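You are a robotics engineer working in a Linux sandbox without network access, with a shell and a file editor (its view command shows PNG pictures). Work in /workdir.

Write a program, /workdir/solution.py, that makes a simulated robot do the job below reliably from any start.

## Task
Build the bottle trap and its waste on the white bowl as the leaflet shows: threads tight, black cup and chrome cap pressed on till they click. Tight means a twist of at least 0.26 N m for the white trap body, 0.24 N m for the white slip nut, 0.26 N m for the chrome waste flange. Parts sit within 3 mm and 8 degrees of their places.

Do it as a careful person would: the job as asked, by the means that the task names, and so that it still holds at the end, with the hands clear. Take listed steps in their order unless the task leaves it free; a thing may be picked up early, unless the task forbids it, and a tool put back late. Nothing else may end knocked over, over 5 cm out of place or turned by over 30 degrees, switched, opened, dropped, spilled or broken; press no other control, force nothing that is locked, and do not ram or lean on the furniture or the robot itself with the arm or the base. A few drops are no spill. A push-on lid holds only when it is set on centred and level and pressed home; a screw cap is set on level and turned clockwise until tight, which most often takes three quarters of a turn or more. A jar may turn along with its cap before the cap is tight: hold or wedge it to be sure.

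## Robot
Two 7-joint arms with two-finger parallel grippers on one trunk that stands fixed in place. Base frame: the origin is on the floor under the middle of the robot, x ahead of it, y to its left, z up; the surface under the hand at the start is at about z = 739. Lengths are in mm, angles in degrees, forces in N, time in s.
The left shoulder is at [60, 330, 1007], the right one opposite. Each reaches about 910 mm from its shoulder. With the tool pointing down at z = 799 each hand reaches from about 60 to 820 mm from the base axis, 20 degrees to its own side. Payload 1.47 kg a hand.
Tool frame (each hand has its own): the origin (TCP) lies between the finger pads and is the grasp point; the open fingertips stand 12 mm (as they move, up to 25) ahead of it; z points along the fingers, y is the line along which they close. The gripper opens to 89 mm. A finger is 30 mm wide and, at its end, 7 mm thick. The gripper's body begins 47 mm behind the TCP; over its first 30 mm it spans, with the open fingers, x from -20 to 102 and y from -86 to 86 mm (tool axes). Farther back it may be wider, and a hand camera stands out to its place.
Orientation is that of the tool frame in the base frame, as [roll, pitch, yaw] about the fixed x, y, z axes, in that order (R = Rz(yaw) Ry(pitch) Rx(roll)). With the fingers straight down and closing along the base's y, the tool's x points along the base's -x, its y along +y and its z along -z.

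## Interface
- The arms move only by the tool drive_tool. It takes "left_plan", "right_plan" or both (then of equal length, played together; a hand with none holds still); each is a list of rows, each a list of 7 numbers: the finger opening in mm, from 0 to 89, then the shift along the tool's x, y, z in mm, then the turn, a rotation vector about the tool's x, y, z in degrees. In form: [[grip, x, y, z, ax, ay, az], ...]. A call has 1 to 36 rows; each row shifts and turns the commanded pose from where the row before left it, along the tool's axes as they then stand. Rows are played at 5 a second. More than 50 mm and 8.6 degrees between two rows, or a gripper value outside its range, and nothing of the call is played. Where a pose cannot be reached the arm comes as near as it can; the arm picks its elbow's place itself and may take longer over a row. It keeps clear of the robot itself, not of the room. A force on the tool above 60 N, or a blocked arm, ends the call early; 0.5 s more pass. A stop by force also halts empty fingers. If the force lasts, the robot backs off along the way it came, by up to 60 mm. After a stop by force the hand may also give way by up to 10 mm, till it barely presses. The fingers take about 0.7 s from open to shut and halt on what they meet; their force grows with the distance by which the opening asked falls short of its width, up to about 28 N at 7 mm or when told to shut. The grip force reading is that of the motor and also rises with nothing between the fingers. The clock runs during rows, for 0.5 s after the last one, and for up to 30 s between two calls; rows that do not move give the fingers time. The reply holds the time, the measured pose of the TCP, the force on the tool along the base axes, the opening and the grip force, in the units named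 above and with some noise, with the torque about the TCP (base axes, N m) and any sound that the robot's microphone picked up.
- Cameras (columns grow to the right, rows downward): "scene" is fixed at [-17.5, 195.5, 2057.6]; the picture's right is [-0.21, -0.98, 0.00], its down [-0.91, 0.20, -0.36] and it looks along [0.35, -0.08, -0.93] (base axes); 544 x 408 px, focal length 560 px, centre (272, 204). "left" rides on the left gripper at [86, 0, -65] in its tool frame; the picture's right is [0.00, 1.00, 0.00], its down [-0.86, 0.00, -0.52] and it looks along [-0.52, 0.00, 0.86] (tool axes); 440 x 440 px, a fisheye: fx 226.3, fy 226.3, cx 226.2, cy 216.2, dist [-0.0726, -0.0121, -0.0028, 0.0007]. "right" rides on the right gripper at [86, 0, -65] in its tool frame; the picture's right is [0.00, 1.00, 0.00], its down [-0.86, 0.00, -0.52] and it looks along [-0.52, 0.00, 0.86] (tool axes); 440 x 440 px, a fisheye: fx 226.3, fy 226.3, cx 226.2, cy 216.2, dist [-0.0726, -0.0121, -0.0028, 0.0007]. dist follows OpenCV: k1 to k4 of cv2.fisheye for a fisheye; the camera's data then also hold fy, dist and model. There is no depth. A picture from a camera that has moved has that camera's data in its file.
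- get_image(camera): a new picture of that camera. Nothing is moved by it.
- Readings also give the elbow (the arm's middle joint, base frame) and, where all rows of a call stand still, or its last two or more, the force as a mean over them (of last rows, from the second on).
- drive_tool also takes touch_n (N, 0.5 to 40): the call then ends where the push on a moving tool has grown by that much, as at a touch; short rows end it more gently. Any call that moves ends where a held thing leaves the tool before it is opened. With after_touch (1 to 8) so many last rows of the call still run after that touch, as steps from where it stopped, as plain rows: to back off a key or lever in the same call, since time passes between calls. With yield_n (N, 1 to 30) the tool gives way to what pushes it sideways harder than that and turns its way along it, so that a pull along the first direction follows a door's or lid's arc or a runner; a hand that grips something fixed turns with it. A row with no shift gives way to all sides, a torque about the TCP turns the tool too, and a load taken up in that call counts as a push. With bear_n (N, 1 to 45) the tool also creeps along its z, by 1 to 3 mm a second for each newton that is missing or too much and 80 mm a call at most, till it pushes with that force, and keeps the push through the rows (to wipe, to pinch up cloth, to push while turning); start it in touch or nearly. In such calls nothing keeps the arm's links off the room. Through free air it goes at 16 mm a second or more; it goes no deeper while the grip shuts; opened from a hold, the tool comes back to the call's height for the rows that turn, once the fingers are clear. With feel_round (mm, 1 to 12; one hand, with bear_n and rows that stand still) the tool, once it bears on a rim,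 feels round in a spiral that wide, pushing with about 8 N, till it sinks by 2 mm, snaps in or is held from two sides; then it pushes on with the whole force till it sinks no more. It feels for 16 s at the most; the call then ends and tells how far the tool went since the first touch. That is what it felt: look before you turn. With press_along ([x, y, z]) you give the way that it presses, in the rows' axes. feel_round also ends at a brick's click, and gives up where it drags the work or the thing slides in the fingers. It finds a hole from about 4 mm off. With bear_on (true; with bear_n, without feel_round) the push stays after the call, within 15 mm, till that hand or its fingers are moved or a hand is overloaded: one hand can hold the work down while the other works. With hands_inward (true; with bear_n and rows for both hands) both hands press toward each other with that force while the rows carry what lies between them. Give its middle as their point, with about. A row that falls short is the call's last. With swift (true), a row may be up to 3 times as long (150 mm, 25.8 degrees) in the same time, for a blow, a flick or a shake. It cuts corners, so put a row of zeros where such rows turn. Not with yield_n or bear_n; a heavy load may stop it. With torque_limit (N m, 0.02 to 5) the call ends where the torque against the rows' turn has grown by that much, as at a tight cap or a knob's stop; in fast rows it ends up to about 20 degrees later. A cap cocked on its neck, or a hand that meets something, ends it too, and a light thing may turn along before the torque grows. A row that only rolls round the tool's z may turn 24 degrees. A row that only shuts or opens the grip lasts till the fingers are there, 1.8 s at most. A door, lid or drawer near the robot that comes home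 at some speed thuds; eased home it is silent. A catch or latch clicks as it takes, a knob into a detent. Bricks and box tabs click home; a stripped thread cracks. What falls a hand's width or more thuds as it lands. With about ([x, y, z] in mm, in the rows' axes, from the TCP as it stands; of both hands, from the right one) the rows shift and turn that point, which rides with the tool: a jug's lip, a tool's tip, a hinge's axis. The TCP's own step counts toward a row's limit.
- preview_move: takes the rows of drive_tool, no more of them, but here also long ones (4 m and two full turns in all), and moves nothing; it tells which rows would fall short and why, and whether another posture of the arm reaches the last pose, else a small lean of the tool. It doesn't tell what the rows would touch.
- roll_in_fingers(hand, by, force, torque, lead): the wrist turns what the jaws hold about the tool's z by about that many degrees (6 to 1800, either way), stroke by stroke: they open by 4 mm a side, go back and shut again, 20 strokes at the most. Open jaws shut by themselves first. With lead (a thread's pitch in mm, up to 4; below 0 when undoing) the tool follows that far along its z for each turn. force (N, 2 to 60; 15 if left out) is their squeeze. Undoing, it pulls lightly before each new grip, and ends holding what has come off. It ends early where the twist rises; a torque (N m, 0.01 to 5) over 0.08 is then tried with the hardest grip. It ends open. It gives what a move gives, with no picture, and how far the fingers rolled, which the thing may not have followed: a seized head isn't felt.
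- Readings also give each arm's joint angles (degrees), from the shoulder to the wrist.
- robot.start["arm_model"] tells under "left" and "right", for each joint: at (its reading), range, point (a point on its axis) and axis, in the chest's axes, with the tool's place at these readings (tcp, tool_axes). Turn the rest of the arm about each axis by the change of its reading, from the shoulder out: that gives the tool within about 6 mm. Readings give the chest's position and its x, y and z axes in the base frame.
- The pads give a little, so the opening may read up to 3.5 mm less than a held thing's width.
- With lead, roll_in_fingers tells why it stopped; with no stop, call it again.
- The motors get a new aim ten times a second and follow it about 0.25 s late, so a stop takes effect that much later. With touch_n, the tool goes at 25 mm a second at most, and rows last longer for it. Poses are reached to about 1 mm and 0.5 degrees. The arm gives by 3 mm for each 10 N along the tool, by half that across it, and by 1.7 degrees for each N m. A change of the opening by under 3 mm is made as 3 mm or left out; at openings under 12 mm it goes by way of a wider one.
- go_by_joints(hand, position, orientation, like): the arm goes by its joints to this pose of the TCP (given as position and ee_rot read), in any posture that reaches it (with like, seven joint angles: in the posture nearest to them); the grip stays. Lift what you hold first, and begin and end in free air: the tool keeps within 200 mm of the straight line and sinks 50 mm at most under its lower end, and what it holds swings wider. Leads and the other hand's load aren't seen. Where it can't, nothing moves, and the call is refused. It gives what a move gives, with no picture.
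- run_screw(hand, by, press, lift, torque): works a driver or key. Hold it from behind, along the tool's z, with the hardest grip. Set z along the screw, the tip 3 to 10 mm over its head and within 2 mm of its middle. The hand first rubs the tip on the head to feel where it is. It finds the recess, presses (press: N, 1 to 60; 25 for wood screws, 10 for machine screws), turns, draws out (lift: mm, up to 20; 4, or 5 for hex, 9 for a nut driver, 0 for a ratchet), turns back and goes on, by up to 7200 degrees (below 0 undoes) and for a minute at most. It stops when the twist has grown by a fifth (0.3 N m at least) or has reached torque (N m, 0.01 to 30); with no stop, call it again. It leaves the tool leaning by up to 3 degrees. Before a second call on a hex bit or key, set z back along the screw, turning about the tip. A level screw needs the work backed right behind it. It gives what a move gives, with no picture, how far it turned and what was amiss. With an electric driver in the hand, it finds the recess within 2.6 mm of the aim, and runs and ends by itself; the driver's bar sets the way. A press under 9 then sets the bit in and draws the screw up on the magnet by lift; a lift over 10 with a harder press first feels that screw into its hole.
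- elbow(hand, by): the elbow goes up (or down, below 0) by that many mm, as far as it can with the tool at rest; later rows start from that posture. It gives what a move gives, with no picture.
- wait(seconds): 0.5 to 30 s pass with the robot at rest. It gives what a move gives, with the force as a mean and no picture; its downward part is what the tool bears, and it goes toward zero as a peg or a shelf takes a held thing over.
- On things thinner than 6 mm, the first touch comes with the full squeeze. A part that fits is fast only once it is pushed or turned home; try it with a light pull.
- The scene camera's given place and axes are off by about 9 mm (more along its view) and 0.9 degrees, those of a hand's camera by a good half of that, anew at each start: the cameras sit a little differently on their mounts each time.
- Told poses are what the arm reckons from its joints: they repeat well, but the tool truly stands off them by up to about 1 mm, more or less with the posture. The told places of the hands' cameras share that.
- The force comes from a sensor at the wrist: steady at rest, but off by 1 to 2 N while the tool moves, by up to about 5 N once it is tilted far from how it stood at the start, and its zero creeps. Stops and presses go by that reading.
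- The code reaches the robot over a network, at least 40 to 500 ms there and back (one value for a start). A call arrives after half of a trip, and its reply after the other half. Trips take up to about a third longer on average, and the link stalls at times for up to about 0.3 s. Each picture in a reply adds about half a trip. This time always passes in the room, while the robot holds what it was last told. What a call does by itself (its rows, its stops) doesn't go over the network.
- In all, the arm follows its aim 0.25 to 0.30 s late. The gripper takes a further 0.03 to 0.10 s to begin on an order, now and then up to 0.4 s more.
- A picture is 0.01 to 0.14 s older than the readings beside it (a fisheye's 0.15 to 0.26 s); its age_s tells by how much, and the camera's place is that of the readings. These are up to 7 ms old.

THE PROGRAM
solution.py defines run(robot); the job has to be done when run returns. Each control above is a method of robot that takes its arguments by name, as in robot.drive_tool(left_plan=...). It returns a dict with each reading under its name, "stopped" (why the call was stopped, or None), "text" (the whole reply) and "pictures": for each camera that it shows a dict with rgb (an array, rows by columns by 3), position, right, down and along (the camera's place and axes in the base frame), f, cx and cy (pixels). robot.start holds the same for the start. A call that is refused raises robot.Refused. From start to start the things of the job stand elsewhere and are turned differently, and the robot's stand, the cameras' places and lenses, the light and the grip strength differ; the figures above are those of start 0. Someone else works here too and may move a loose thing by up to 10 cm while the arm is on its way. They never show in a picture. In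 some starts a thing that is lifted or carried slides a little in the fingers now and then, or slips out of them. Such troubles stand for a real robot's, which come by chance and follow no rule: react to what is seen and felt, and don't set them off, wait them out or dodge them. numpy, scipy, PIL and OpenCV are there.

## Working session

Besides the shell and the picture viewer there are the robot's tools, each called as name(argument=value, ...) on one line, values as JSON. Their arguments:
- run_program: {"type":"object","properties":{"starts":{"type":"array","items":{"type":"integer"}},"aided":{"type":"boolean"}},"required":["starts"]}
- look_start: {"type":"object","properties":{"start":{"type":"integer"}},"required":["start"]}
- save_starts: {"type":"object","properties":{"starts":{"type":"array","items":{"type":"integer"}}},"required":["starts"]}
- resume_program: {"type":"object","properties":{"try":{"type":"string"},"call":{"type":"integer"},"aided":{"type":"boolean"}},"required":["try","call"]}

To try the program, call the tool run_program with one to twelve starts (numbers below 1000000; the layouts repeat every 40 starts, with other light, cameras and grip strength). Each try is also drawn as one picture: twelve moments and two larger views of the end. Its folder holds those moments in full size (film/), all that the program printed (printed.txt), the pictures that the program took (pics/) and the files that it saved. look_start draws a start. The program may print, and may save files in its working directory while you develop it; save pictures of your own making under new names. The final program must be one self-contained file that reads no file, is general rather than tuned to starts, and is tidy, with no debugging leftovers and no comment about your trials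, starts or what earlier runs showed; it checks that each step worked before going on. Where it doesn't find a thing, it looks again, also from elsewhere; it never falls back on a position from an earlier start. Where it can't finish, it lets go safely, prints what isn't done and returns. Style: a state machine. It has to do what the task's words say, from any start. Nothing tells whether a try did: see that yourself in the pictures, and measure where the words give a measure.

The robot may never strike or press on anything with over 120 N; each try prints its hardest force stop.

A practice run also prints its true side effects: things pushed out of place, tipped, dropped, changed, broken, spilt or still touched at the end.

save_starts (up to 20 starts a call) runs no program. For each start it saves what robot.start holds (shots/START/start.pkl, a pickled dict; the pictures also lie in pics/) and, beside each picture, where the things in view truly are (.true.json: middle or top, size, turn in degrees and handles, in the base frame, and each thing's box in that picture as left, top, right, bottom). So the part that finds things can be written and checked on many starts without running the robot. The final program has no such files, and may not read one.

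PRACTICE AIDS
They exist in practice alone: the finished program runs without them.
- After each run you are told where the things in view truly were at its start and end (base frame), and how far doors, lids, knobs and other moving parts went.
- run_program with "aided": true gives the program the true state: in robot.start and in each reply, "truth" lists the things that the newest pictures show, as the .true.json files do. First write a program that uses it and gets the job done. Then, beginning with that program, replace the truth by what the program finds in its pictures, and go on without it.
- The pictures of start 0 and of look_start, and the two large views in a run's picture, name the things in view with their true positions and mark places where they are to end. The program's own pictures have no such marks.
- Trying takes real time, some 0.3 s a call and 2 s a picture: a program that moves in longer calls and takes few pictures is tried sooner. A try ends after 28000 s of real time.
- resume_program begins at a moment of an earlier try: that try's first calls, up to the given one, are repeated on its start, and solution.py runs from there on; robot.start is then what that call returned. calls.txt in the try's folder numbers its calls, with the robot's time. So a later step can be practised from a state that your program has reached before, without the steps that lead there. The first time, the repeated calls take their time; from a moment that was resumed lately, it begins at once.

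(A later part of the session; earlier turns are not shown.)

```bash
cd /workdir/src; cat e_kit.py f_arm.py
```

```text
# ----------------------------------------------------------------- the kit

@dataclass(frozen=True)
class Hold:
    """A way to have the fingers on a part, in that part's frame."""
    height: float        # up to which the fingers reach along its axis
    width: float         # the opening at which they are on it
    clear: float         # the opening with which they come and go
    grip: float = 0.0    # the opening that is asked for to hold it
    depth: float = 7.0   # how far behind their ends its axis crosses them; None: at their foremost corner
    leans: tuple = (0, 10, 20, -10, 30, -20, 45, -45, 60, -60, 75, 86, -75, -86)
    ease: float = 0.0    # by which spread fingers draw in before they push it on
    give: float = 0.025  # by which the pads yield to each newton

    def tool(self, azimuth, lean):
        """The tool's pose; a positive lean lifts the camera."""
        rotation = turn(Z * azimuth) @ DOWN @ turn(Y * lean)
        tip = fingertip(self.width)
        corner = rotation @ [-12 * np.sign(lean * (90 - abs(lean))), 0, tip - 3]
        on_axis = corner if self.depth is None else rotation[:, 2] * (tip - self.depth)
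        return pose([*-on_axis[:2], self.height - corner[2] + 3 * np.sign(90 - abs(lean))], rotation)


class PalmHold(Hold):
    """The gripper's body lies on a rim that the fingertips would slide off."""

    def tool(self, azimuth, lean):
        rotation = turn(Z * azimuth) @ DOWN @ turn(Y * lean)
        return pose(Z * (self.height + 18 * rotation[2, 0]) + PALM * rotation[:, 2], rotation)


@dataclass(eq=False)
class Part:
    """A part of the kit. Its frame is at its foot, with z up as it is built in."""
    name: str
    shape: Shape
    tint: tuple             # see View.tints
    tilts: tuple            # at which it can lie about, the most usual first
    holds: tuple = ()       # to carry it
    entry: float = 0.0      # heights above the board: where it meets the stack,
    rest: float = 0.0       # where it comes to rest by itself,
    home: float = 0.0       # and where it belongs
    press: Hold = None      # to press it home,
    forces: tuple = ()      # with these forces in turn
    clicks: bool = False
    twist: Hold = None      # to screw it home,
    torque: float = 0.0     # to this torque at least
    pose: np.ndarray = None  # where it is, if that is known
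    turned: float = 0.0     # how far it has been screwed on

    @property
    def middle(self):
        return apply(self.pose, self.shape.middle)

    @property
    def skin(self):
        return apply(self.pose, self.shape.skin)


def lathed(*section):
    return Shape(Lathe(section))


def from_inside(height, grip, lean, ease=0.0):
    """A soft ring is carried on spread fingers, upright or on their corners."""
    return Hold(height, grip, 0, grip, None, (lean,), ease)


def from_above(height, gap):
    return Hold(height, gap, gap, gap, None, (0, 5, 10, 15, 20, 25))


def with_palm(height):
    return PalmHold(height, WIDEST, WIDEST, leans=(0, 2, 4, 7, 10), give=0)


def from_below(height, width):
    """For a part that stands on its head."""
    return Hold(height, width, width + 16, leans=(135, -135, 120, -120))


def wedge_pose(side, lean):
    """The tool's pose on the bowl as the corners of the half open fingers meet its wall from some side."""
    rotation = turn(Z * 180) @ DOWN @ turn(-Y * lean)
    return pose(rotation=turn(Z * side)) @ pose([16, 0, 28] - rotation @ [-14, 0, fingertip(WEDGE_GAP) - 1], rotation)


WEDGE_GAP = 43.0
FULL_FORCE = 60.0
BOARD_HALF = np.array([320.0, 150.0])
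BOARD_THICKNESS = 9.0
BOWL_ON_BOARD = 45 * Y
TALLEST = 99.0
THREAD_TURN = 1120.0
HOLDER = lathed((27.5, 0), (35, 0), (35, 10), (27.5, 10))
PEG = lathed((0, 0), (12, 0), (12, 16), (0, 16)).skin + [-115, 79, 0]
OUTLET = Lathe([(0, 22), (16.3, 22), (16.3, 45), (17.6, 45), (17.6, 57.3), (14.4, 57.3), (14, 27), (0, 27)],
               pose(Z * 38, turn(Y * 90)))
BODY_BARREL = Hold(42, 52.5, 66)
BODY_COLLAR = Hold(20, 52.5, 66)
OUTLET_HOLD = Hold(32.7, 34.4, 56, leans=(40, 45, 30, 20))
CUP_HOLD = Hold(4, 47.6, 70, depth=10, leans=(-78,))


def make_kit():
    """The parts, in the leaflet's order."""
    return [
        Part("white trap bowl", lathed((0, 0), (27.2, 0), (27.1, 43), (25.8, 56), (24.3, 56), (24.1, 3), (0, 3)),
             (0, 0, -0.1), (0,), press=from_above(56, 44), forces=(8,)),
        Part("green bowl seal", lathed((21.1, 0), (22.7, 0), (23.7, 6.7), (25.9, 6.9), (26, 9), (21.2, 9)),
             (-0.62, -0.3, -0.45), (0, 17), (from_inside(2, 19, 0), from_inside(2.5, 31, 45)),
             56, 54.3, 50, from_above(9, 41), (12, 20, 30, 40, 48, 54)),
        Part("white trap body",
             Shape(Lathe([(27.6, 0), (29.3, 0), (29.6, 15.3), (26.4, 19), (26, 58.6), (20.9, 64.7), (20.7, 84),
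                          (17.2, 84), (16.5, 14), (26.3, 14)]), OUTLET),
             (0, 0, 0.3), (95, -95, 107, -107, 84, -84, 119, -119, 0),
             (Hold(66, 41.5, 62, depth=10), Hold(98, 41.5, 62, depth=10, leans=(100, -100, 115, -115)),
              Hold(17, 59, 74, depth=10, leans=(95, -95, 110, -110, 125, -125))),
             59, 52, 44.3, twist=Hold(65, 41.5, 54, leans=(0, 10, 20)), torque=0.26),
        Part("grey inlet pipe",
             lathed((14, 0), (16.1, 0), (16, 82.3), (16.3, 82.3), (16.3, 90.3), (16, 90.3), (16, 95), (13.7, 95)),
             (0, 0.03, -0.35), (0, 90, 180), (Hold(75, 31.8, 48, depth=10), from_below(20, 31.8)),
             128.3, 124.5, 98, with_palm(95), (20, 28, 36, 44, 52)),
        Part("blue cone washer", lathed((16.7, 0), (19.4, 0), (20.8, 3), (20.9, 9), (16.1, 9)),
             (-0.48, 0.38, -0.15), (0, 20), (from_inside(2, 20, 45, 6),),
             193.3, 191.8, 125.3, from_above(9, 36), (12, 22, 32)),
        Part("white slip nut",
             lathed((22.4, 0), (24.6, 0), (24.8, 18.3), (23.6, 20), (16.6, 20), (17.1, 16.7), (21.7, 16.7)),
             (0, 0, 0.2), (0, 17, 90, 180), (Hold(7, 49.5, 64), from_below(15, 49.5)),
             193.3, 126, 118.3, twist=Hold(8, 49.5, 62, leans=(0, 10, 20)), torque=0.24),
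        Part("black waste cup",
             lathed((17.2, 0), (19.5, 0), (19.7, 12), (23.9, 18.5), (24.2, 41.3), (26, 41.5), (25.9, 46), (21.4, 46),
                    (20.5, 18), (17, 15)),
             (0, 0.02, -1.3), (0, 80, 180), (Hold(32, 51.2, 66, depth=10), from_below(37, 47.6)),
             193.3, 176.4, 174.8, with_palm(46), (18, 28, 38, 46, 53, FULL_FORCE), clicks=True),
        Part("yellow basin gasket", lathed((26.5, 0), (28.9, 0), (28.9, 11), (20.9, 11), (20.7, 4.5), (26.5, 4.5)),
             (0.2, -1.05, 0.1), (0, 17), (from_inside(3.3, 19, 0), from_inside(3.8, 30.5, 45)),
             220.8, 218, 216.5, with_palm(11), (15, 25, 35, 45, 52)),
        Part("chrome waste flange",
             lathed((14, 0), (18.8, 0), (19.5, 24.5), (28.5, 24.5), (28.9, 31), (19.8, 32), (17.7, 28.7),
                    (17.3, 3.7), (13.5, 3.5)),
             (0, 0.03, -0.35), (0, 20, 68, 180), (Hold(23, 57.6, 72), from_below(18, 38)),
             227.9, 208, 202.3, twist=Hold(27, 57.6, 70, leans=(0, 5, 10, 15, 20)), torque=0.26),
        Part("teal hair catcher",
             lathed((0, 0), (16.6, 0), (16.8, 20), (14.4, 20), (14.8, 3), (4, 3), (3.8, 44), (0, 44)),
             (-0.88, 0, -0.5), (0, 20, 90, 118), (Hold(31, 8, 26),),
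             234, 205.5, 205.5, from_above(43.3, 0), (8,)),
        Part("chrome waste cap",
             lathed((4.5, 0), (8.3, 0), (8.3, 11.5), (25.3, 11.8), (25.8, 15.3), (15, 18), (0, 19), (0, 10), (4.5, 10)),
             (0, 0, 0), (0, 35, 65, 180), (Hold(7, 51.9, 66), from_below(10, 16.6)),
             249.5, 241.3, 239.8, from_above(18, 0), (18, 28, 38, 46, 53, FULL_FORCE), clicks=True),
    ]


# -------------------------------------------------------------------- arms

MOST_GIVE = 38.0


class Setback(Exception):
    """A step didn't work out."""


class Refusal(Setback):
    """The robot has refused a call, and nothing has moved."""


class Link:
    """The robot's controls, with their latest readings and the number of clicks heard."""

    def __init__(self, robot):
        self.robot, self.readings, self.clicks = robot, robot.start, 0

    def call(self, control, **arguments):
        try:
            reply = getattr(self.robot, control)(**arguments)
        except self.robot.Refused as refusal:
            raise Refusal(f"{control} was refused: {refusal}") from refusal
        if "left_position" in reply:
            self.readings = reply
        self.clicks += any(line.startswith("heard") and ("snap" in line or "click" in line)
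                           for line in reply["text"].splitlines())
        return reply


class Kinematics:
    """An arm's joints, for postures with the elbow up."""

    STIFFNESS = np.array([1.5, 1.5, 1.0, 1.0, 1.0, 0.8, 0.8]) * 1e6

    def __init__(self, model, chest):
        self.rest = np.array(model["at"])
        self.low, self.high = np.array(model["range"]).T
        self.points = apply(chest, model["point"])
        self.axes = unit(model["axis"]) @ chest[:3, :3].T
        axes = Rotation.from_matrix(np.transpose(model["tool_axes"])).as_matrix()
        self.tool = chest @ pose(model["tcp"], axes)
        self.shoulder = self.points[0]

    def forward(self, joints):
        """The tool's pose, and each joint's place and axis."""
        rotation, shift, points, axes = np.eye(3), np.zeros(3), [], []
        for point, axis, angle in zip(self.points, self.axes, joints - self.rest):
            points.append(rotation @ point + shift)
            axes.append(rotation @ axis)
            rotation = rotation @ turn(axis * angle)
            shift = points[-1] - rotation @ point
        return pose(shift, rotation) @ self.tool, np.array(points), np.array(axes)

    def limbs(self, joints):
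        """The wrist and the forearm as balls: their centres and radii."""
        tool, points, _ = self.forward(joints)
        centres = np.vstack([apply(tool, np.outer([-190, -220, -250], Z)), np.linspace(points[6], points[5], 4)[1:],
                             np.linspace(points[5], points[3], 9)[1:]])
        return centres, np.where(np.arange(len(centres)) < 3, 46, 62)

    def hull(self, joints):
        """Groups of points that wrap the wrist and the forearm."""
        ball = unit(np.mgrid[-1:2, -1:2, -1:2].reshape(3, -1).T)
        return [centre + radius * ball for centre, radius in zip(*self.limbs(joints))]

    def give(self, joints, force):
        """The shift and the turn by which the tool yields to a force."""
        tool, points, axes = self.forward(joints)
        levers, along = tool[:3, 3] - points, tool[:3, 2]
        bends = axes * (np.sum(np.cross(levers, force) * axes, axis=1) / self.STIFFNESS)[:, None]
        shift = np.cross(bends, levers).sum(axis=0) + 0.15 * (force + along * (force @ along))
        return shift, np.degrees(bends.sum(axis=0))

    def strain(self, joints, margin=0):
        """How awkward a posture is; infinite near a joint's limit or the trunk, stretched out, or with a low wrist."""
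        tool, points, _ = self.forward(joints)
        wrist, rise = points[5] - self.shoulder, points[5, 2] - tool[2, 3]
        spare = min(*joints - self.low, *self.high - joints, abs(joints[5]))
        if min(spare - 8, 642 - norm(wrist), norm(wrist[:2]) - 220, wrist[0] - 146, rise + 30) < margin:
            return np.inf
        excesses = [(norm(wrist) - 560) / 50, (300 - norm(wrist[:2])) / 50, (220 - wrist[0]) / 50,
                    (joints[0] - 45) / 25, abs(joints[4]) / 80, (30 - abs(joints[5])) / 15, 0.7 * (joints[5] < 0),
                    (joints[5] - 100) / 30, abs(joints[6]) / 140]
        return np.sum(np.maximum(excesses, 0) ** 2)

    def solve(self, target, seed=None):
        """Joint angles for a pose, near a seed if there is one; or None."""
        wrist, sense = apply(target, -247 * Z) - self.shoulder, np.sign(self.axes[0, 2])
        if norm(wrist) > 755:
            return None
        roll = wrap(heading(swing(target[:3, 2], -Z) @ target[:3, 0]) - heading(wrist))
        joints = np.array([sense * heading(wrist), 20, 0, 90, 0, 70, -sense * roll] if seed is None else seed)
        free = [0, 1, 3, 4, 5, 6]
        for _ in range(25):
            tool, points, axes = self.forward(joints)
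            error = np.r_[(target[:3, 3] - tool[:3, 3]) / 5, turn_vector(target @ inverse(tool))]
            if norm(error) < 0.05:
                if seed is None:
                    flipped = joints * [1, 1, 1, 1, 1, -1, 1] + [0, 0, 0, 0, 180, 0, 180]
                    seed = joints = min(wrap(joints), wrap(flipped), key=self.strain)
                return joints if self.strain(joints) < np.inf and np.abs(joints - seed).max() < 30 else None
            slopes = np.hstack([np.cross(axes, tool[:3, 3] - points) * np.radians(1) / 5, axes])[free]
            step = np.linalg.solve(slopes @ slopes.T + 1e-3 * np.eye(6), slopes @ error)
            joints[free] += step * min(1, 25 / np.abs(step).max())
            joints[3] = max(joints[3], 35)
        return None


class Arm:
    """One arm: its readings, the pose that it was last told, what it carries, and its camera."""

    def __init__(self, link, name):
        self.link, self.name = link, name
        start = link.robot.start
        chest = pose(start["chest position"], np.transpose(start["chest axes"]))
        self.kinematics = Kinematics(start["arm_model"][name], chest)
        self.calibration = Calibration()
        self.side = np.sign(self.kinematics.shoulder[1])
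        self.home = pose(self.kinematics.shoulder + [300, 110 * self.side, 80], turn(Z * (180 + 20 * self.side)) @ DOWN)
        self.aim, self.grip = self.tool, WIDEST
        self.mate, self.load, self.retreat = None, None, None

    def read(self, what):
        return np.array(self.link.readings[f"{self.name}_{what}"], float)

    @property
    def told_tool(self):
        return pose(self.read("position"), Rotation.from_euler("xyz", self.read("ee_rot"), degrees=True).as_matrix())

    @property
    def tool(self):
        return shifted(self.told_tool, self.calibration.offset)

    @property
    def joints(self):
        return self.read("joint angles")

    @property
    def gap(self):
        return float(self.read("finger_gap"))

    def hull(self):
        """Groups of points that wrap the hand, the wrist and the forearm."""
        shares = np.mgrid[0:1:5j, 0:1:5j, 0:1:6j].reshape(3, -1).T
        hand = [apply(self.tool, low + shares * (high - low)) for low, high in hand_boxes(self.gap)]
        return hand + self.kinematics.hull(self.joints)

    def has(self, hold):
        return abs(self.gap - hold.width) < 4

    def outward(self, point):
        return unit((point - self.kinematics.shoulder) * [1, 1, 0])

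    def _ending(self, reply, is_feeling=False):
        """How a move ended: "done", "felt" at the touch or twist asked for, or "lost" as a thing left the tool."""
        stopped = reply["stopped"] or ""
        short = apart(self.aim, self.tool)[0] if "out of reach" in reply["text"] else 0
        for arm in (self, self.mate) if stopped else (self,) if short else ():
            arm.aim = arm.tool
        if "left the tool" in stopped:
            return "lost"
        if "asked" in stopped or (is_feeling and "its limit" in stopped):
            return "felt"
        if stopped or short > 20:
            raise Setback(f"the {self.name} arm didn't get there: {stopped or 'out of reach'}")
        return "done"

    def play(self, poses, **guard):
        """Plays one row for each pose, and tells how that ended."""
        for start in range(0, len(poses), 36):
            rows = []
            for target in poses[start:start + 36]:
                step = inverse(self.aim) @ target
                shift, twist = step[:3, 3].round(1), turn_vector(step).round(1)
                rows.append([float(value) for value in (self.grip, *shift, *twist)])
                self.aim = self.aim @ pose(shift, turn(twist))
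            reply = self.link.call("drive_tool", **{f"{self.name}_plan": rows}, **guard)
            ending = self._ending(reply, "touch_n" in guard)
            if ending != "done":
                return ending
        return "done"

    def move(self, target, step=30.0, **guard):
        """Moves straight to a pose; tells if the guard ended the move."""
        for _ in range(6):
            distance, angle = apart(self.aim, target)
            count = int(max(distance / step, angle / 8.2)) + 1
            ending = self.play([between(self.aim, target, (row + 1) / count) for row in range(count)], **guard)
            if ending != "lost":
                return ending == "felt"
        raise Setback(f"the {self.name} arm is stopped again and again")

    def feel(self, target, step=2.2, force=4):
        """Moves slowly toward a pose; tells if it touched something on the way."""
        return self.move(target, step, touch_n=force)

    def reach_in(self, target):
        """Moves slowly to a pose at which the open fingers are round a part."""
        if self.feel(target, 5) and self.feel(target) and apart(self.tool, target)[0] > 3.5:
            raise Setback(f"the {self.name} hand has met something on its way")

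    def roll(self, angle):
        count = int(abs(angle) / 23) + 1
        self.play([self.aim @ pose(rotation=turn(Z * angle * (row + 1) / count)) for row in range(count)])

    def back_out(self):
        """Draws the arm back from its work, the way it came."""
        if self.retreat is not None:
            (place, direction), self.retreat = self.retreat, None
            distance = (place - self.aim[:3, 3]) @ direction
            if distance > 1:
                self.move(shifted(self.aim, distance * direction), 14)

    def swing_to(self, target, joints):
        """Goes to a pose and posture with all joints turning steadily; a wide arc is taken in halves."""
        postures = np.linspace(self.joints, joints, 9)
        poses = np.array([self.kinematics.forward(posture)[0] for posture in postures])
        way = poses[:, :3, 3]
        is_short = np.abs(joints - self.joints).max() < 20
        if norm(way - np.linspace(way[0], way[-1], 9)).max() < 140 and way[:, 2].min() > min(way[::8, 2]) - 35:
            try:
                return self._swing(target, joints)
            except Refusal:
                if is_short:
                    raise
        self.swing_to(poses[4], postures[4])
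        return self.swing_to(target, joints)

    def _swing(self, target, joints):
        angles = Rotation.from_matrix(target[:3, :3]).as_euler("xyz", degrees=True)
        for _ in range(3):
            reply = self.link.call("go_by_joints", hand=self.name, orientation=angles.tolist(), like=joints.tolist(),
                                   position=(target[:3, 3] - self.calibration.offset).tolist())
            self.aim = target
            if self._ending(reply) != "lost" and np.abs(joints - self.joints).max() < 30:
                return
        raise Setback(f"the {self.name} arm doesn't take the posture that it is told")

    def loaded(self, target, push, against=Z):
        """The aim that keeps the tool at a pose while it pushes against some direction."""
        shift, bend = self.kinematics.give(self.joints, against)
        push = min(push, MOST_GIVE / norm(shift))
        return pose(target[:3, 3] - push * shift, turn(-push * bend) @ target[:3, :3])

    def bear(self, push, tool):
        """Pushes down from where it is, keeping over a pose; returns the force that it meets."""
        self.move(self.loaded(pose([*tool[:2, 3], self.tool[2, 3]], tool[:3, :3]), push), 4)
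        if push >= FULL_FORCE and self.read("contact_force")[2] < 43:
            along = unit(self.aim[:3, 3] - self.tool[:3, 3]) @ self.aim[:3, :3]
            self.play([self.aim] * 4, bear_n=45, press_along=along.tolist())
        return self.read("contact_force")[2]

        if opening != self.grip:
            self.grip = opening
            self.move(self.aim)

    def settle(self):
        """Lets the unloaded arm come to rest; later moves are reckoned from where it then stands."""
        self.link.call("wait", seconds=0.5)
        self.aim = self.tool

    def look(self):
        self.settle()
        picture = self.link.call("get_image", camera=self.name)["pictures"][self.name]
        return View(picture, self.told_tool, self.gap, self.calibration)
```

```bash
cd /workdir/src; cat g_plan.py h_wrench.py
```

```text
# ---------------------------------------------------------------- planning

TABLE = 739.0
FARTHEST = 680.0
STAND_OFF = 48.0
AZIMUTHS = range(0, 360, 15)


@dataclass
class Load:
    """A part in the fingers."""
    part: Part
    hold: Hold
    origin: np.ndarray   # the part's pose before it was taken
    grasp: np.ndarray    # the tool's pose on the part, as planned
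    in_tool: np.ndarray  # the part's pose on the tool, as measured
    slack: float = 0.0   # how far it may hang below that


class Bench:
    """What is known of the work place."""

    def __init__(self):
        self.kit = make_kit()
        self.stack = self.kit[:1]
        self.level = TABLE + BOARD_THICKNESS
        self.board = None
        self.leaflet, self.peg = np.zeros((2, 1, 3))

    @property
    def loose(self):
        return self.kit[len(self.stack):]

    @property
    def highest(self):
        return max(self.stack, key=lambda part: part.home + part.shape.height)

    def on_stack(self, height, yaw=0.0):
        """The pose on the stack's axis at a height above the board."""
        return pose([*self.highest.pose[:2, 3], self.level + height], turn(Z * yaw))

    def way_over(self, part, hold):
        """The shift that takes the fingertips from a hold on a built-in part to above the stack."""
        top = max(part.rest + part.shape.height, self.highest.home + self.highest.shape.height)
        return Z * (top + 28 - part.home - hold.height)

    def floor(self, points):
        """The height of the board or the table under some points."""
        if self.board is None:
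            return self.level
        on_board = np.all(np.abs(apply(inverse(self.board), points)[..., :2]) < BOARD_HALF, axis=-1)
        return self.level - BOARD_THICKNESS * ~on_board

    def sites(self, parts):
        """The places that the leaflet and some parts take up."""
        sheet = self.leaflet[self.leaflet[:, 2] > self.level + 45]
        return [*sheet[::3], *(part.middle for part in parts if part.pose is not None)]

    def free_spots(self, part, near):
        """Places on the board with room for a part, the best first."""
        reach = BOARD_HALF - 55
        spots = apply(self.board, np.mgrid[-reach[0]:reach[0]:15, -reach[1]:reach[1] - 30:15, 0:1].reshape(3, -1).T)
        others = [other for other in self.kit if other.pose is not None and other is not part]
        room = cKDTree(np.vstack([self.peg, *(other.skin for other in others)])[:, :2]).query(spots[:, :2])[0]
        bulky = [other.middle for other in others if other in self.stack or not other.shape.is_round]
        merit = (np.minimum(room, 80) + np.minimum(cKDTree(bulky).query(spots)[0], 180)
                 - 0.05 * norm(spots - near) - 0.1 * np.abs(spots[:, 0] - 480))
        chosen = []
        for spot in spots[np.argsort(-merit)]:
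            if len(chosen) < 4 and all(norm(spot - other) > 50 for other in chosen):
                chosen.append(spot)
        return chosen


class Room:
    """The free space for one arm, with the fingers at some openings.

    The fingers and the load may touch the parts that are worked on.
    """

    def __init__(self, bench, arm, gaps, work=(), gone=(), obstacles=()):
        self.bench, self.arm = bench, arm
        self.boxes = np.concatenate([hand_boxes(gap) for gap in gaps])
        self.is_finger = self.boxes[:, 1, 2] > 0
        self.corners = np.array([list(itertools.product(*box.T)) for box in self.boxes])
        placed = [part for part in bench.kit if part.pose is not None and part not in gone]
        self.work = np.concatenate([np.empty((0, 3))] + [part.skin for part in placed if part in work])
        others = [part.skin for part in placed if part not in work]
        self.things = cKDTree(np.concatenate([bench.leaflet, bench.peg, *others, *obstacles]))

    @staticmethod
    def _distance(boxes, points):
        points = points[np.all((points > boxes.min(axis=(0, 1)) - 30) & (points < boxes.max(axis=(0, 1)) + 30), axis=1)]
        outside = np.maximum(np.maximum(boxes[:, :1] - points, points - boxes[:, 1:]), 0)
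        return np.sqrt(np.einsum("ijk,ijk->ij", outside, outside).min(initial=900))

    def _load_at(self, tool):
        load = self.arm.load
        if load is None:
            return np.empty((0, 3))
        points = apply(tool @ load.in_tool, load.part.shape.skin[::3])
        points[::2] -= Z * load.slack
        return points

    def clearance(self, tool, joints):
        """How far arm, hand and load keep from everything; no more than 30 mm is told."""
        limbs, radii = self.arm.kinematics.limbs(joints)
        corners, load = apply(tool, self.corners), self._load_at(tool)
        heights = (corners[..., 2] - self.bench.floor(corners)).min(axis=1)
        return min(self._distance(self.boxes, apply(inverse(tool), self.things.data)),
                   8 * self._distance(self.boxes[~self.is_finger], apply(inverse(tool), self.work)),
                   np.where(self.is_finger, 12 * (heights + 2.5), heights).min(),
                   np.min(np.minimum(self.things.query(limbs)[0], limbs[:, 2] - self.bench.level) - radii),
                   self.things.query(load, distance_upper_bound=30)[0].min(initial=30))

    def headroom(self, tool):
        """How far hand and load are above the tallest of the loose parts."""
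        points = np.vstack([*apply(tool, self.corners), self._load_at(tool)])
        return points[:, 2].min() - self.bench.level - TALLEST

    def cost(self, tool, way_out=np.zeros(3)):
        """How bad it is to work at a pose that is reached and left along a shift; infinite if it can't be done."""
        joints, strain, clearance = None, 0, np.inf
        for share in np.linspace(0, 1, int(norm(way_out) / 40 + 1.9)):
            there = shifted(tool, share * way_out)
            joints = self.arm.kinematics.solve(there, joints)
            if joints is None or (clearance := min(clearance, self.clearance(there, joints))) < 3:
                return np.inf
            strain = max(strain, self.arm.kinematics.strain(joints, 4))
        travel, slant = np.abs(joints - self.arm.joints).max(), tool[2, 1]
        return strain + (max(0, 25 - clearance) / 10) ** 2 + (4 * slant) ** 2 + travel / 300

    def exits(self, tool, joints):
        """Places in free air that straight moves join to a pose: the distance, the pose and the joints of each."""
        least = min(self.clearance(tool, joints) - 2, 8)
        back = -self.arm.outward(tool[:3, 3])
        overhead = tool[:3, 3] + 80 * Z
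        away = unit((overhead - self.things.data[self.things.query(overhead)[1]]) * [1, 1, 0])
        for detour, direction in enumerate(unit([Z, Z + back, Z + away, -tool[:3, 2], Z - back, back])):
            posture, wanted = joints, 20 * bool(detour)
            for distance in range(0, 321, 20):
                there = shifted(tool, distance * direction)
                posture = self.arm.kinematics.solve(there, posture) if distance else joints
                if posture is None or (clearance := self.clearance(there, posture)) < least:
                    break
                if distance >= wanted and clearance > 18 and self.headroom(there) > 10:
                    yield distance + 15 * detour, there, posture
                    wanted = distance + 60

    def can_swing(self, start, end, margin, headroom):
        """If the way from one posture to another is clear, with all joints turning steadily."""
        forward = self.arm.kinematics.forward
        a, b = forward(start)[0][:3, 3], forward(end)[0][:3, 3]
        count = int(norm(a - b) / 20 + np.abs(end - start).max() / 7) + 2
        for share in sorted(np.linspace(0, 1, count + 1), key=lambda share: abs(share - 0.5)):
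            joints = start + share * (end - start)
            tool = forward(joints)[0]
            if (tool[0, 3] > max(a[0] + 40, b[0] + 40, FARTHEST) or self.headroom(tool) < headroom
                    or self.clearance(tool, joints) < margin):
                return False
        return True


class Pilot:
    """Takes the arms to their places and to viewpoints, round everything that is known."""

    def __init__(self, link, bench):
        self.bench = bench
        self.arms = left, right = [Arm(link, name) for name in HANDS]
        left.mate, right.mate = right, left
        self.random, self.variety = np.random.default_rng(0), 0.0

    def nearer(self, point):
        return min(self.arms, key=lambda arm: norm(point - arm.kinematics.shoulder))

    def best(self, room, poses, way_out=np.zeros(3), back=0):
        """The least cost among poses that are left by a shift or backward, and that pose.

        After a setback, chance has a say.
        """
        options = [(room.cost(tool, way_out - back * tool[:3, 2]) + self.variety * self.random.random(), tool)
                   for tool in poses]
        for cost, tool in sorted(options, key=first):
            stand_off = shifted(tool, way_out - back * tool[:3, 2])
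            joints = room.arm.kinematics.solve(stand_off) if cost < np.inf else None
            if joints is not None and any(room.exits(stand_off, joints)):
                return cost, tool
        return np.inf, None

    def choose(self, purpose, *arguments, **options):
        cost, tool = self.best(*arguments, **options)
        if cost == np.inf:
            raise Setback(f"there is no way to {purpose}")
        return tool

    def go(self, arm, target, opening=None, alone=True):
        """Takes an arm to a pose in free air, where it arrives with some opening."""
        if alone:
            self.park(arm.mate)
        arm.back_out()
        gaps = arm.gap, arm.gap if opening is None else opening
        leaving, both, arriving = (Room(self.bench, arm, some, obstacles=arm.mate.hull())
                                   for some in (gaps[:1], gaps, gaps[1:]))
        goal = arm.kinematics.solve(target)
        if goal is None:
            raise Setback(f"the {arm.name} arm doesn't reach there")
        if apart(arm.tool, target)[0] < 160 and both.can_swing(arm.joints, goal, 12, -TALLEST):
            stops = [(target, goal)]
        else:
            (way_up, _), *stops = self._route(both, leaving.exits(arm.aim, arm.joints), arriving.exits(target, goal))
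            if apart(arm.aim, way_up)[0] > 1:
                arm.move(way_up)
        arm.set_grip(arm.grip if opening is None else opening)
        for there, joints in stops:
            if np.abs(joints - arm.joints).max() > 3:
                arm.swing_to(there, joints)
        if max(apart(arm.aim, target)) > 0.3:
            arm.move(target, 16)

    @staticmethod
    def _route(room, starts, ends):
        """Poses and postures from one of some places to one of others, by way of the arm's home if need be."""
        home = 0, room.arm.home, room.arm.kinematics.solve(room.arm.home)
        clear = {}

        def is_clear(a, b):
            if (id(a), id(b)) not in clear:
                clear[id(a), id(b)] = room.can_swing(a[2], b[2], 15, 0)
            return clear[id(a), id(b)]

        pairs = sorted(itertools.product(starts, ends), key=lambda pair: pair[0][0] + pair[1][0])
        for route in pairs + [(start, home, end) for start, end in pairs]:
            if all(map(is_clear, route, route[1:])):
                return [stop[1:] for stop in route]
        raise Setback(f"there is no clear way for the {room.arm.name} arm")

    def approach(self, arm, tool, way_out, opening=None, alone=True):
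        """Takes an arm to a stand-off from its work, to which it will also draw back."""
        self.go(arm, shifted(tool, way_out), opening, alone)
        arm.retreat = tool[:3, 3] + way_out, unit(way_out)

    def park(self, arm):
        if apart(arm.tool, arm.home)[0] > 20:
            self.go(arm, arm.home, alone=False)

    def look_at(self, arm, point, distance, views=()):
        """A view of a point from about some distance before the TCP, from another side than the views so far."""
        outward = arm.outward(point)
        room, options = Room(self.bench, arm, [arm.gap]), []
        for further, lean in itertools.product((0, 50, 110, 180), (0, 15, -15, 30, 45, 60)):
            penalty = further / 50 + abs(lean) / 25
            if penalty < min(options, key=first, default=[np.inf])[0]:
                rotations = [turn(np.cross(outward, Z) * lean) @ turn(Z * yaw) @ DOWN for yaw in AZIMUTHS[::2]]
                poses = [pose(point - rotation[:, 2] * (distance + further), rotation) for rotation in rotations]
                wanted = 75 * np.arctan2(CAMERA[0], distance + further - CAMERA[2])
                cost, tool = self.best(room, [tool for tool in poses if all(
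                    angle_between(apply(tool, CAMERA) - point, view.eye - point) > wanted for view in views)])
                options.append((cost + penalty, tool))
        cost, tool = min(options, key=first)
        if cost == np.inf:
            raise Setback("there is no viewpoint within reach")
        self.go(arm, tool)
        return arm.look()

    def look_down(self, arm, eyes):
        """Views straight down, from as near to each of some places as the camera gets."""
        views = []
        for eye in eyes:
            room, outward = Room(self.bench, arm, [0]), arm.outward(eye)
            rotations = [turn(Z * (heading(outward) + 180 + yaw)) @ DOWN @ turn(Y * lean)
                         for yaw, lean in ((0, 31), (0, 15), (50, 20), (-50, 20), (140, 15), (-140, 15))]
            for shift in (0, 60 * outward, -60 * outward, 80 * Z, -130 * outward, 130 * outward):
                cost, tool = self.best(room, [pose(eye + shift - rotation @ CAMERA, rotation) for rotation in rotations])
                if cost < 4:
                    self.go(arm, tool, 0)
                    views.append(arm.look())
                    break
        return views


# ---------------------------------------------------------------- screwing

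class Wrench:
    """An arm that turns a part about the stack's axis, stroke by stroke. Angles count clockwise."""

    def __init__(self, pilot, part):
        self.part, self.hold, self.seat = part, part.twist, pilot.bench.on_stack(part.home)
        self.arm = pilot.nearer(pilot.bench.stack[0].middle)
        self.room = Room(pilot.bench, self.arm, [self.hold.clear], [part, *pilot.bench.stack])
        self.way_out = pilot.bench.way_over(part, self.hold)
        self.middle = heading(-self.arm.outward(self.seat[:3, 3]))
        self.lean, self.low, self.high = max(map(self._span, self.hold.leans), key=lambda span: span[2] - span[1])
        if self.high - self.low < 35:
            raise Setback(f"there is no room to turn the {part.name}")
        self.azimuth, self.push, self.zero = self.high, None, 0.0
        pilot.approach(self.arm, self.seat @ self.hold.tool(self.azimuth, self.lean), self.way_out, self.hold.clear)

    def _span(self, lean):
        """A lean, with the lowest and the highest azimuth between which the hand can turn at it."""
        def possible(azimuth):
            return self.room.cost(self.seat @ self.hold.tool(azimuth, lean), self.way_out) < 12

        ways = [self.middle + sense * np.arange(0, 97 if lean else 145, 8) for sense in (-1, 1)]
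        return lean, *([self.middle, *itertools.takewhile(possible, way)][-1] for way in ways)

    def place(self, ahead=0.0):
        """The tool's pose now, or some degrees further on."""
        height = np.interp(self.part.turned + ahead, [0, THREAD_TURN], [self.part.rest - self.part.home, 0])
        return shifted(self.seat, Z * height) @ self.hold.tool(self.azimuth - ahead, self.lean)

    def twist(self):
        """The torque about the axis, in N m."""
        lever = (self.arm.tool[:3, 3] - self.seat[:3, 3]) / 1000
        return (self.arm.read("wrist_torque") + np.cross(lever, self.arm.read("contact_force")))[2] - self.zero

    def descend(self):
        self.arm.reach_in(self.place())

    def change_hold(self, hold):
        self.release()
        self.hold = hold
        self.arm.set_grip(hold.clear)
        self.descend()

    def release(self):
        if self.push is not None:
            self.arm.bear(0, self.place())
            self.arm.set_grip(self.hold.clear)
            self.push = None

    def go_round(self, azimuth):
        """Takes the open hand round the part to an azimuth."""
        self.release()
        angle = self.azimuth - azimuth
        if abs(angle) > 0.5 and self.lean:
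            self.arm.play([self.place(step) for step in self._steps(angle, 8)])
        elif abs(angle) > 0.5:
            self.arm.roll(angle)
        self.azimuth = azimuth

    @staticmethod
    def _steps(angle, rate):
        return np.linspace(0, angle, int(abs(angle) / rate + 1.999))[1:]

    def bear(self, push):
        """Grips the part and bears down on it with some force."""
        if self.push is None:
            self.zero += self.twist()
            self.arm.set_grip(0)
            self.push = 0
            if not self.arm.has(self.hold):
                raise Setback(f"the fingers have missed the {self.part.name}")
        if push != self.push:
            self.arm.move(self.arm.loaded(self.place(), push), 4)
            self.push = push

    def turn(self, angle, push=0, rate=8.0, **guard):
        """Turns the part while bearing down on it; tells if the guard ended that."""
        while abs(angle) > 1:
            start, end = (self.high, self.low)[::int(np.sign(angle))]
            if (self.azimuth - end) * np.sign(angle) < min(abs(angle), 30):
                self.go_round(start)
            self.bear(push)
            stroke = min(angle, self.azimuth - end, key=abs)
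            ending = self.arm.play([self.arm.loaded(self.place(step), push) for step in self._steps(stroke, rate)],
                                   **guard)
            if ending != "done":
                stroke = stroke / 2 + wrap(self.azimuth - heading(self.arm.tool[:3, 1]) + 90 - stroke / 2)
                self.push = 0
            angle, self.azimuth = angle - stroke, self.azimuth - stroke
            self.part.turned = max(self.part.turned + stroke, 0)
            self.part.pose = turned(self.part.pose, turn(-Z * stroke), self.seat[:3, 3])
            if ending == "felt":
                return True
        return False

    def run_on(self, push, beyond):
        """Screws the part on, slowly near the thread's end, till the twist rises or some way beyond that end."""
        drift = 0.006 * self.lean  # of the torque reading, as a leaning hand goes round
        if not self.turn(max(THREAD_TURN - 60 - self.part.turned, 0), push, torque_limit=0.15 + drift):
            self.turn(max(THREAD_TURN - self.part.turned, 0) + beyond, push, 2.5, torque_limit=0.1 + drift / 2)
        elif self.part.turned < THREAD_TURN / 2:
            self.turn(-self.part.turned - 45, push)
            raise Setback(f"the thread of the {self.part.name} has jammed")

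    def nip(self, push, most):
        """Tightens in small steps till the twist is ample or the fingers slip; tells if the part is tight."""
        twists, steady = [0, 0], [0]
        while most > 0 and steady[-1] < self.part.torque + 0.11 and max(steady[:-6], default=0) < self.part.torque + 0.04:
            step = 1.5 if twists[-1] > 0.12 else 3.0
            self.turn(step, push)
            twists.append(self.twist())
            steady.append(min(twists[-2:]))
            most -= step
        return max(steady) > self.part.torque + 0.02
```

```bash
cd /workdir; ls runs | tail -15; cat dev/mk.sh dev/seg.sh dev/sub.py; cat dev/wrap.py; for r in 1006 1035; do grep -n "missed\|^== \(screw\|aim\|inspect\)" runs/038_start$r/log.txt | cut -c1-150; done
```

```text
035_start28
036_start28
037_start28
038_start1000
038_start1001
038_start1002
038_start1003
038_start1004
038_start1005
038_start1006
038_start1008
038_start1009
038_start1013
038_start1015
038_start1035
# mk.sh STOP_AT DEV_SETBACKS REAL_LIMIT  (no args: the clean program)
cd /workdir; cat src/*.py > solution.py
if [ -n "$1" ]; then cat dev/wrap.py >> solution.py; echo "STOP_AT,DEV_SETBACKS,REAL_LIMIT=$1,$2,$3" >> solution.py; fi
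python3 -m py_compile solution.py && rm -rf __pycache__
# seg.sh RUN from to
awk -v a="$2" -v b="$3" '/^==/{n=$4} /^    \./{n=$2} n>=a && n<=b' /workdir/runs/$1/log.txt | sed -e 's/stopped in row/row/; s/([a-z]* hand)//; s/ j3=-\?[0-9]*//; s/  */ /g' | cut -c1-${4:-150}
def sub(f,a,b,n=1):
    f='/workdir/src/'+f if '/' not in f else f
    s=open(f).read(); assert a in s,(f,a); open(f,'w').write(s.replace(a,b) if n==0 else s.replace(a,b,n))
def cut(f,a,b,new):
    "replaces from a up to (not including) b"
    f='/workdir/src/'+f
    s=open(f).read(); i=s.index(a); j=s.index(b,i+1) if b else len(s); open(f,'w').write(s[:i]+new+s[j:])


# ================= DEV WRAPPER =================
import os,re,sys,time,pickle,traceback
np.set_printoptions(precision=1,suppress=True,linewidth=200)
_STD=('time_s','left_','right_','chest','left joints','right joints')
class Stop(Exception): pass
class Rec:
    def __init__(s,robot):
        s.r=robot; s.Refused=robot.Refused; s.start=robot.start; s.T={}; s.n=0; s.t=0; s.t0=time.time()
        for t in robot.start.get('truth') or []: s.T[t['name']]=t
    def __getattr__(s,k):
        def f(**kw):
            if time.time()-s.t0>REAL_LIMIT: raise Stop('real time')
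            r=getattr(s.r,k)(**kw); s.n+=1; s.t=r.get('time_s',s.t)
            for t in r.get('truth') or []: s.T[t['name']]=t
            ex=[l[:100] for l in r['text'].split('\n') if not l.startswith(_STD) and l!='taken' and 'stops so far' not in l]
            h=kw.get('hand') or ('left' if 'left_plan' in kw else 'right' if 'right_plan' in kw else None)
            if h:
                rows=kw.get(h+'_plan'); g=lambda w:np.array(r[h+'_'+w]); fr=sys._getframe(2); names=[]
                while fr and len(names)<2:
                    if fr.f_code.co_name not in('play','move','_swing','swing_to','w','feel','<lambda>'): names.append(fr.f_code.co_name)
                    fr=fr.f_back
                print('    .',s.n,'%.0fs'%s.t,h[0],'<'.join(names),len(rows) if rows else 'J',g('position'),'F',g('contact_force'),'Tz %.2f'%g('wrist_torque')[2],'g',r[h+'_finger_gap'],'' if rows else 'dq%.0f'%np.abs(g('joint angles')-kw['like']).max(),'j3=%.0f'%g('joint angles')[2],*[e.replace('the force on the tool changed by as much as was asked','TOUCH').split(';')[0] for e in ex])
            elif ex and k!='wait' or any('heard' in e for e in ex): print('    .',s.n,k,ex)
            return r
        return f
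def _short(p): return p.name.split()[-1] if p else '-'
def snapshot(B,state,rec):
    import copy
    k=B.bench.kit; ix=lambda p:p and k.index(p); d=B.destination
    return copy.deepcopy(dict(state=state,n=rec.n,t=rec.t,bench={a:getattr(B.bench,a) for a in('level','board','leaflet','peg')},stack=len(B.bench.stack),parts=[(p.pose,p.turned) for p in k],
      arms=[dict(cal=vars(a.calibration),aim=a.aim,grip=a.grip,retreat=a.retreat,load=a.load and dict(vars(a.load),part=ix(a.load.part),hold=a.load.part.holds.index(a.load.hold))) for a in B.pilot.arms],
      arm=B.pilot.arms.index(B.arm),part=ix(B.part),own={a:getattr(B,a) for a in('setbacks','attempts','surveys','is_on_stack')},clicks=B.link.clicks,dest=d and (d[0].name,*d[1:])))
def restore(B,s,rec):
    k=B.bench.kit; vars(B.bench).update(s['bench']); B.bench.stack=k[:s['stack']]; vars(B).update(s['own']); rec.n=s['n']; rec.t=s['t']
    for p,(w,t) in zip(k,s['parts']): p.pose,p.turned=w,t
    for a,d in zip(B.pilot.arms,s['arms']):
        vars(a.calibration).update(d['cal']); a.aim=a.tool if d['aim'] is None else d['aim']; a.grip=a.gap if d['grip'] is None else d['grip']; a.retreat=d['retreat']; l=d['load']
        a.load=l and Load(**dict(l,part=k[l['part']],hold=k[l['part']].holds[l['hold']]))
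    B.arm=B.pilot.arms[s['arm']]; B.part=s['part'] and k[s['part']]; B.link.clicks=s['clicks']; B.pilot.variety=.5*B.setbacks
    if s['dest']: B.destination=Destination(State[s['dest'][0]],*s['dest'][1:])
    B.calibrate=lambda:(EXPERIMENT(B,rec),State[s['state'].upper()])[1]
RESUME=[]
def EXPERIMENT(B,rec): pass
def run(robot):
    out=sys.stdout; sys.stdout=open('log.txt','w',buffering=1); rec=Rec(robot); B=Builder(rec); notes=[]; shots=[]; snaps=[]; G=globals()
    if robot.start['time_s']>0: restore(B,min(RESUME,key=lambda s:abs(s['t']-robot.start['time_s'])),rec)
    def tru(p,W=None):
        t=rec.T.get(p.name); b=rec.T.get('white trap bowl')
        if not t: return ''
        s='true '+str(t['centre'])+' z%.0f yaw%.0f t%d'%(t['foot_top_z'][0]-B.bench.level,t['yaw'],t['tilt'])
        if W is not None: s+=' err '+str(apply(W,p.shape.middle+X*14*(p is B.body))-t['centre'])+' t%.1f yaw%.0f'%(tilt_of(W),heading(W[:3,0]))
        if p in(B.body,B.nut) and b: s+=' bowl yaw%.0f t%d body yaw%.0f'%(b['yaw'],b['tilt'],rec.T[B.body.name]['yaw'])
        return s
    def spy(owner,name,say):
        f=owner[name] if isinstance(owner,dict) else getattr(owner,name)
        def w(*a,**k):
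            r=f(*a,**k)
            try: say(r,*a)
            except Exception as e: print('   spyerr',name,e)
            return r
        owner.__setitem__(name,w) if isinstance(owner,dict) else setattr(owner,name,w)
    def look(v,a):
        shots.append(dict(n=rec.n,state=B.state,part=B.part and B.part.name,arm=a.name,rgb=v.rgb.astype(np.uint8),view={k:x for k,x in vars(v).items() if k not in('rgb','calibration')},cal=vars(a.calibration),T=dict(rec.T),gap=a.gap,load=a.load and a.load.in_tool.copy(),poses={p.name:None if p.pose is None else p.pose.copy() for p in B.bench.kit},level=B.bench.level))
    spy(Arm,'look',look)
    def fit(r,p,*a):
        fr=sys._getframe(2); c=fr.f_code.co_name
        if c=='<genexpr>': c=fr.f_back.f_code.co_name
        if c in('see_load','is_at','find_on_stack','see_outlet'): print('   fit',c,_short(p),'%.2f'%r[0],'moved',r[1][:3,3]-a[1][:3,3],tru(p,r[1]))
    spy(G,'rated_fit',fit)
    spy(G,'refine',lambda r,p,*a:sys._getframe(2).f_code.co_name!='sightings' and print('   refine',_short(p),'%.2f'%r[0],tru(p,r[1])))
    spy(G,'fit_pose',lambda r,sh,v,g,*a:sys._getframe(2).f_code.co_name in('set_on','see_stack') and print('   support %.2f'%r[1],r[0][:3,3]-g[:3,3],tru(B.bench.highest,r[0])))
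    spy(G,'fit_mount',lambda r,b,v,*a:print('   mount %.2f'%r[0],v[0].calibration.mount[:3,3],turn_vector(v[0].calibration.mount),tru(b,pose(r[1]))))
    spy(G,'find_board',lambda r,*a:print('   board',r[:3,3],heading(r[:3,0]),rec.T.get('trap parts board')))
    spy(G,'find_leaflet',lambda r,*a:print('   leaflet',r.mean(0),heading(r[-1]-r[28]),norm(r[-1]-r[28]),rec.T.get('trap leaflet')))
    spy(G,'find_parts',lambda r,parts,*a:[print('   found' if p in r else '   MISSING',_short(p),tru(p,r.get(p)) or p in r and (r[p][:3,3],tilt_of(r[p]))) for p in parts])
    spy(G,'find_outlet',lambda r,*a:print('   outlet %.2f yaw %.0f'%r,tru(B.body)))
    spy(Wrench,'__init__',lambda r,w,*a:print('   wrench',w.arm.name,w.lean,w.low,w.high))
    spy(Wrench,'twist',lambda r,w:print('   twist %.2f turned %.0f'%(r,w.part.turned)))
    spy(B,'press_home',lambda r,p,*a:print('   pressed',_short(p),'%.1f'%r,'clicks',B.link.clicks))
    for st in State:
        def w(name=st.name.lower(),f=getattr(B,st.name.lower())):
            snaps.append(snapshot(B,name,rec)); B.state=name; print('==',name,_short(B.part),rec.n,'%.0fs'%rec.t,'real %.0f'%(time.time()-rec.t0))
            if name=='choose' and len(B.bench.stack)>=STOP_AT: raise Stop('stop at')
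            try: r=f()
            except Setback as e:
                notes.append(f'{name}({_short(B.part)})@{rec.n}: {e}'[:150])
                if len(notes)>=DEV_SETBACKS: print(e); raise Stop('setbacks')
                raise
            if name=='grasp' and B.arm.load: l=B.arm.load; print('   load',B.arm.name,'lean %.0f'%(angle_between(l.grasp[:3,2],-Z)*np.sign(l.grasp[2,0])),r)
            return r
        setattr(B,st.name.lower(),w)
    end='END'
    try: B.run()
    except Stop as e: end=str(e)
    except Exception: traceback.print_exc(file=sys.stdout); end='CRASH '+traceback.format_exc()[-300:]
    pickle.dump(shots,open('shots.pkl','wb')); pickle.dump(snaps,open('snaps.pkl','wb'))
    msg=f'{end} built {len(B.bench.stack)-1} t={rec.t:.0f} real={time.time()-rec.t0:.0f} '+' | '.join(notes); print('RESULT',msg); sys.stdout=out; print(msg)
175:== screw body 197 317s real 472
270:== aim_outlet body 274 474s real 866
422:== screw nut 408 694s real 1193
480:== aim_outlet nut 457 799s real 1468
629:== screw flange 586 1000s real 1747
651:SCREW: the fingers have missed the chrome waste flange
655:== inspect flange 606 1038s real 1878
666:== screw flange 613 1049s real 1888
724:SCREW: the fingers have missed the chrome waste flange
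728:== inspect flange 664 1167s real 2453
739:== screw flange 671 1179s real 2461
870:RESULT END built 10 t=1354 real=2758 locate(seal)@121: the green bowl seal has moved | screw(flange)@604: the fingers have missed the chrome waste
197:== screw body 216 363s real 498
301:== aim_outlet body 306 563s real 930
450:== screw nut 437 780s real 1218
698:== screw flange 670 1185s real 1984
720:SCREW: the fingers have missed the chrome waste flange
724:== inspect flange 690 1222s real 2101
735:== screw flange 697 1233s real 2110
761:SCREW: the fingers have missed the chrome waste flange
765:== inspect flange 720 1280s real 2250
776:== screw flange 727 1291s real 2258
810:SCREW: the fingers have missed the chrome waste flange
814:== inspect flange 757 1353s real 2469
825:== screw flange 764 1365s real 2478
838:SCREW: the fingers have missed the chrome waste flange
842:== inspect flange 776 1388s real 2522
853:== screw flange 783 1401s real 2530
993:RESULT END built 10 t=1614 real=2924 set_on(seal)@135: the green bowl seal isn't seen in the fingers | locate(cup)@516: the black waste cup has go
```

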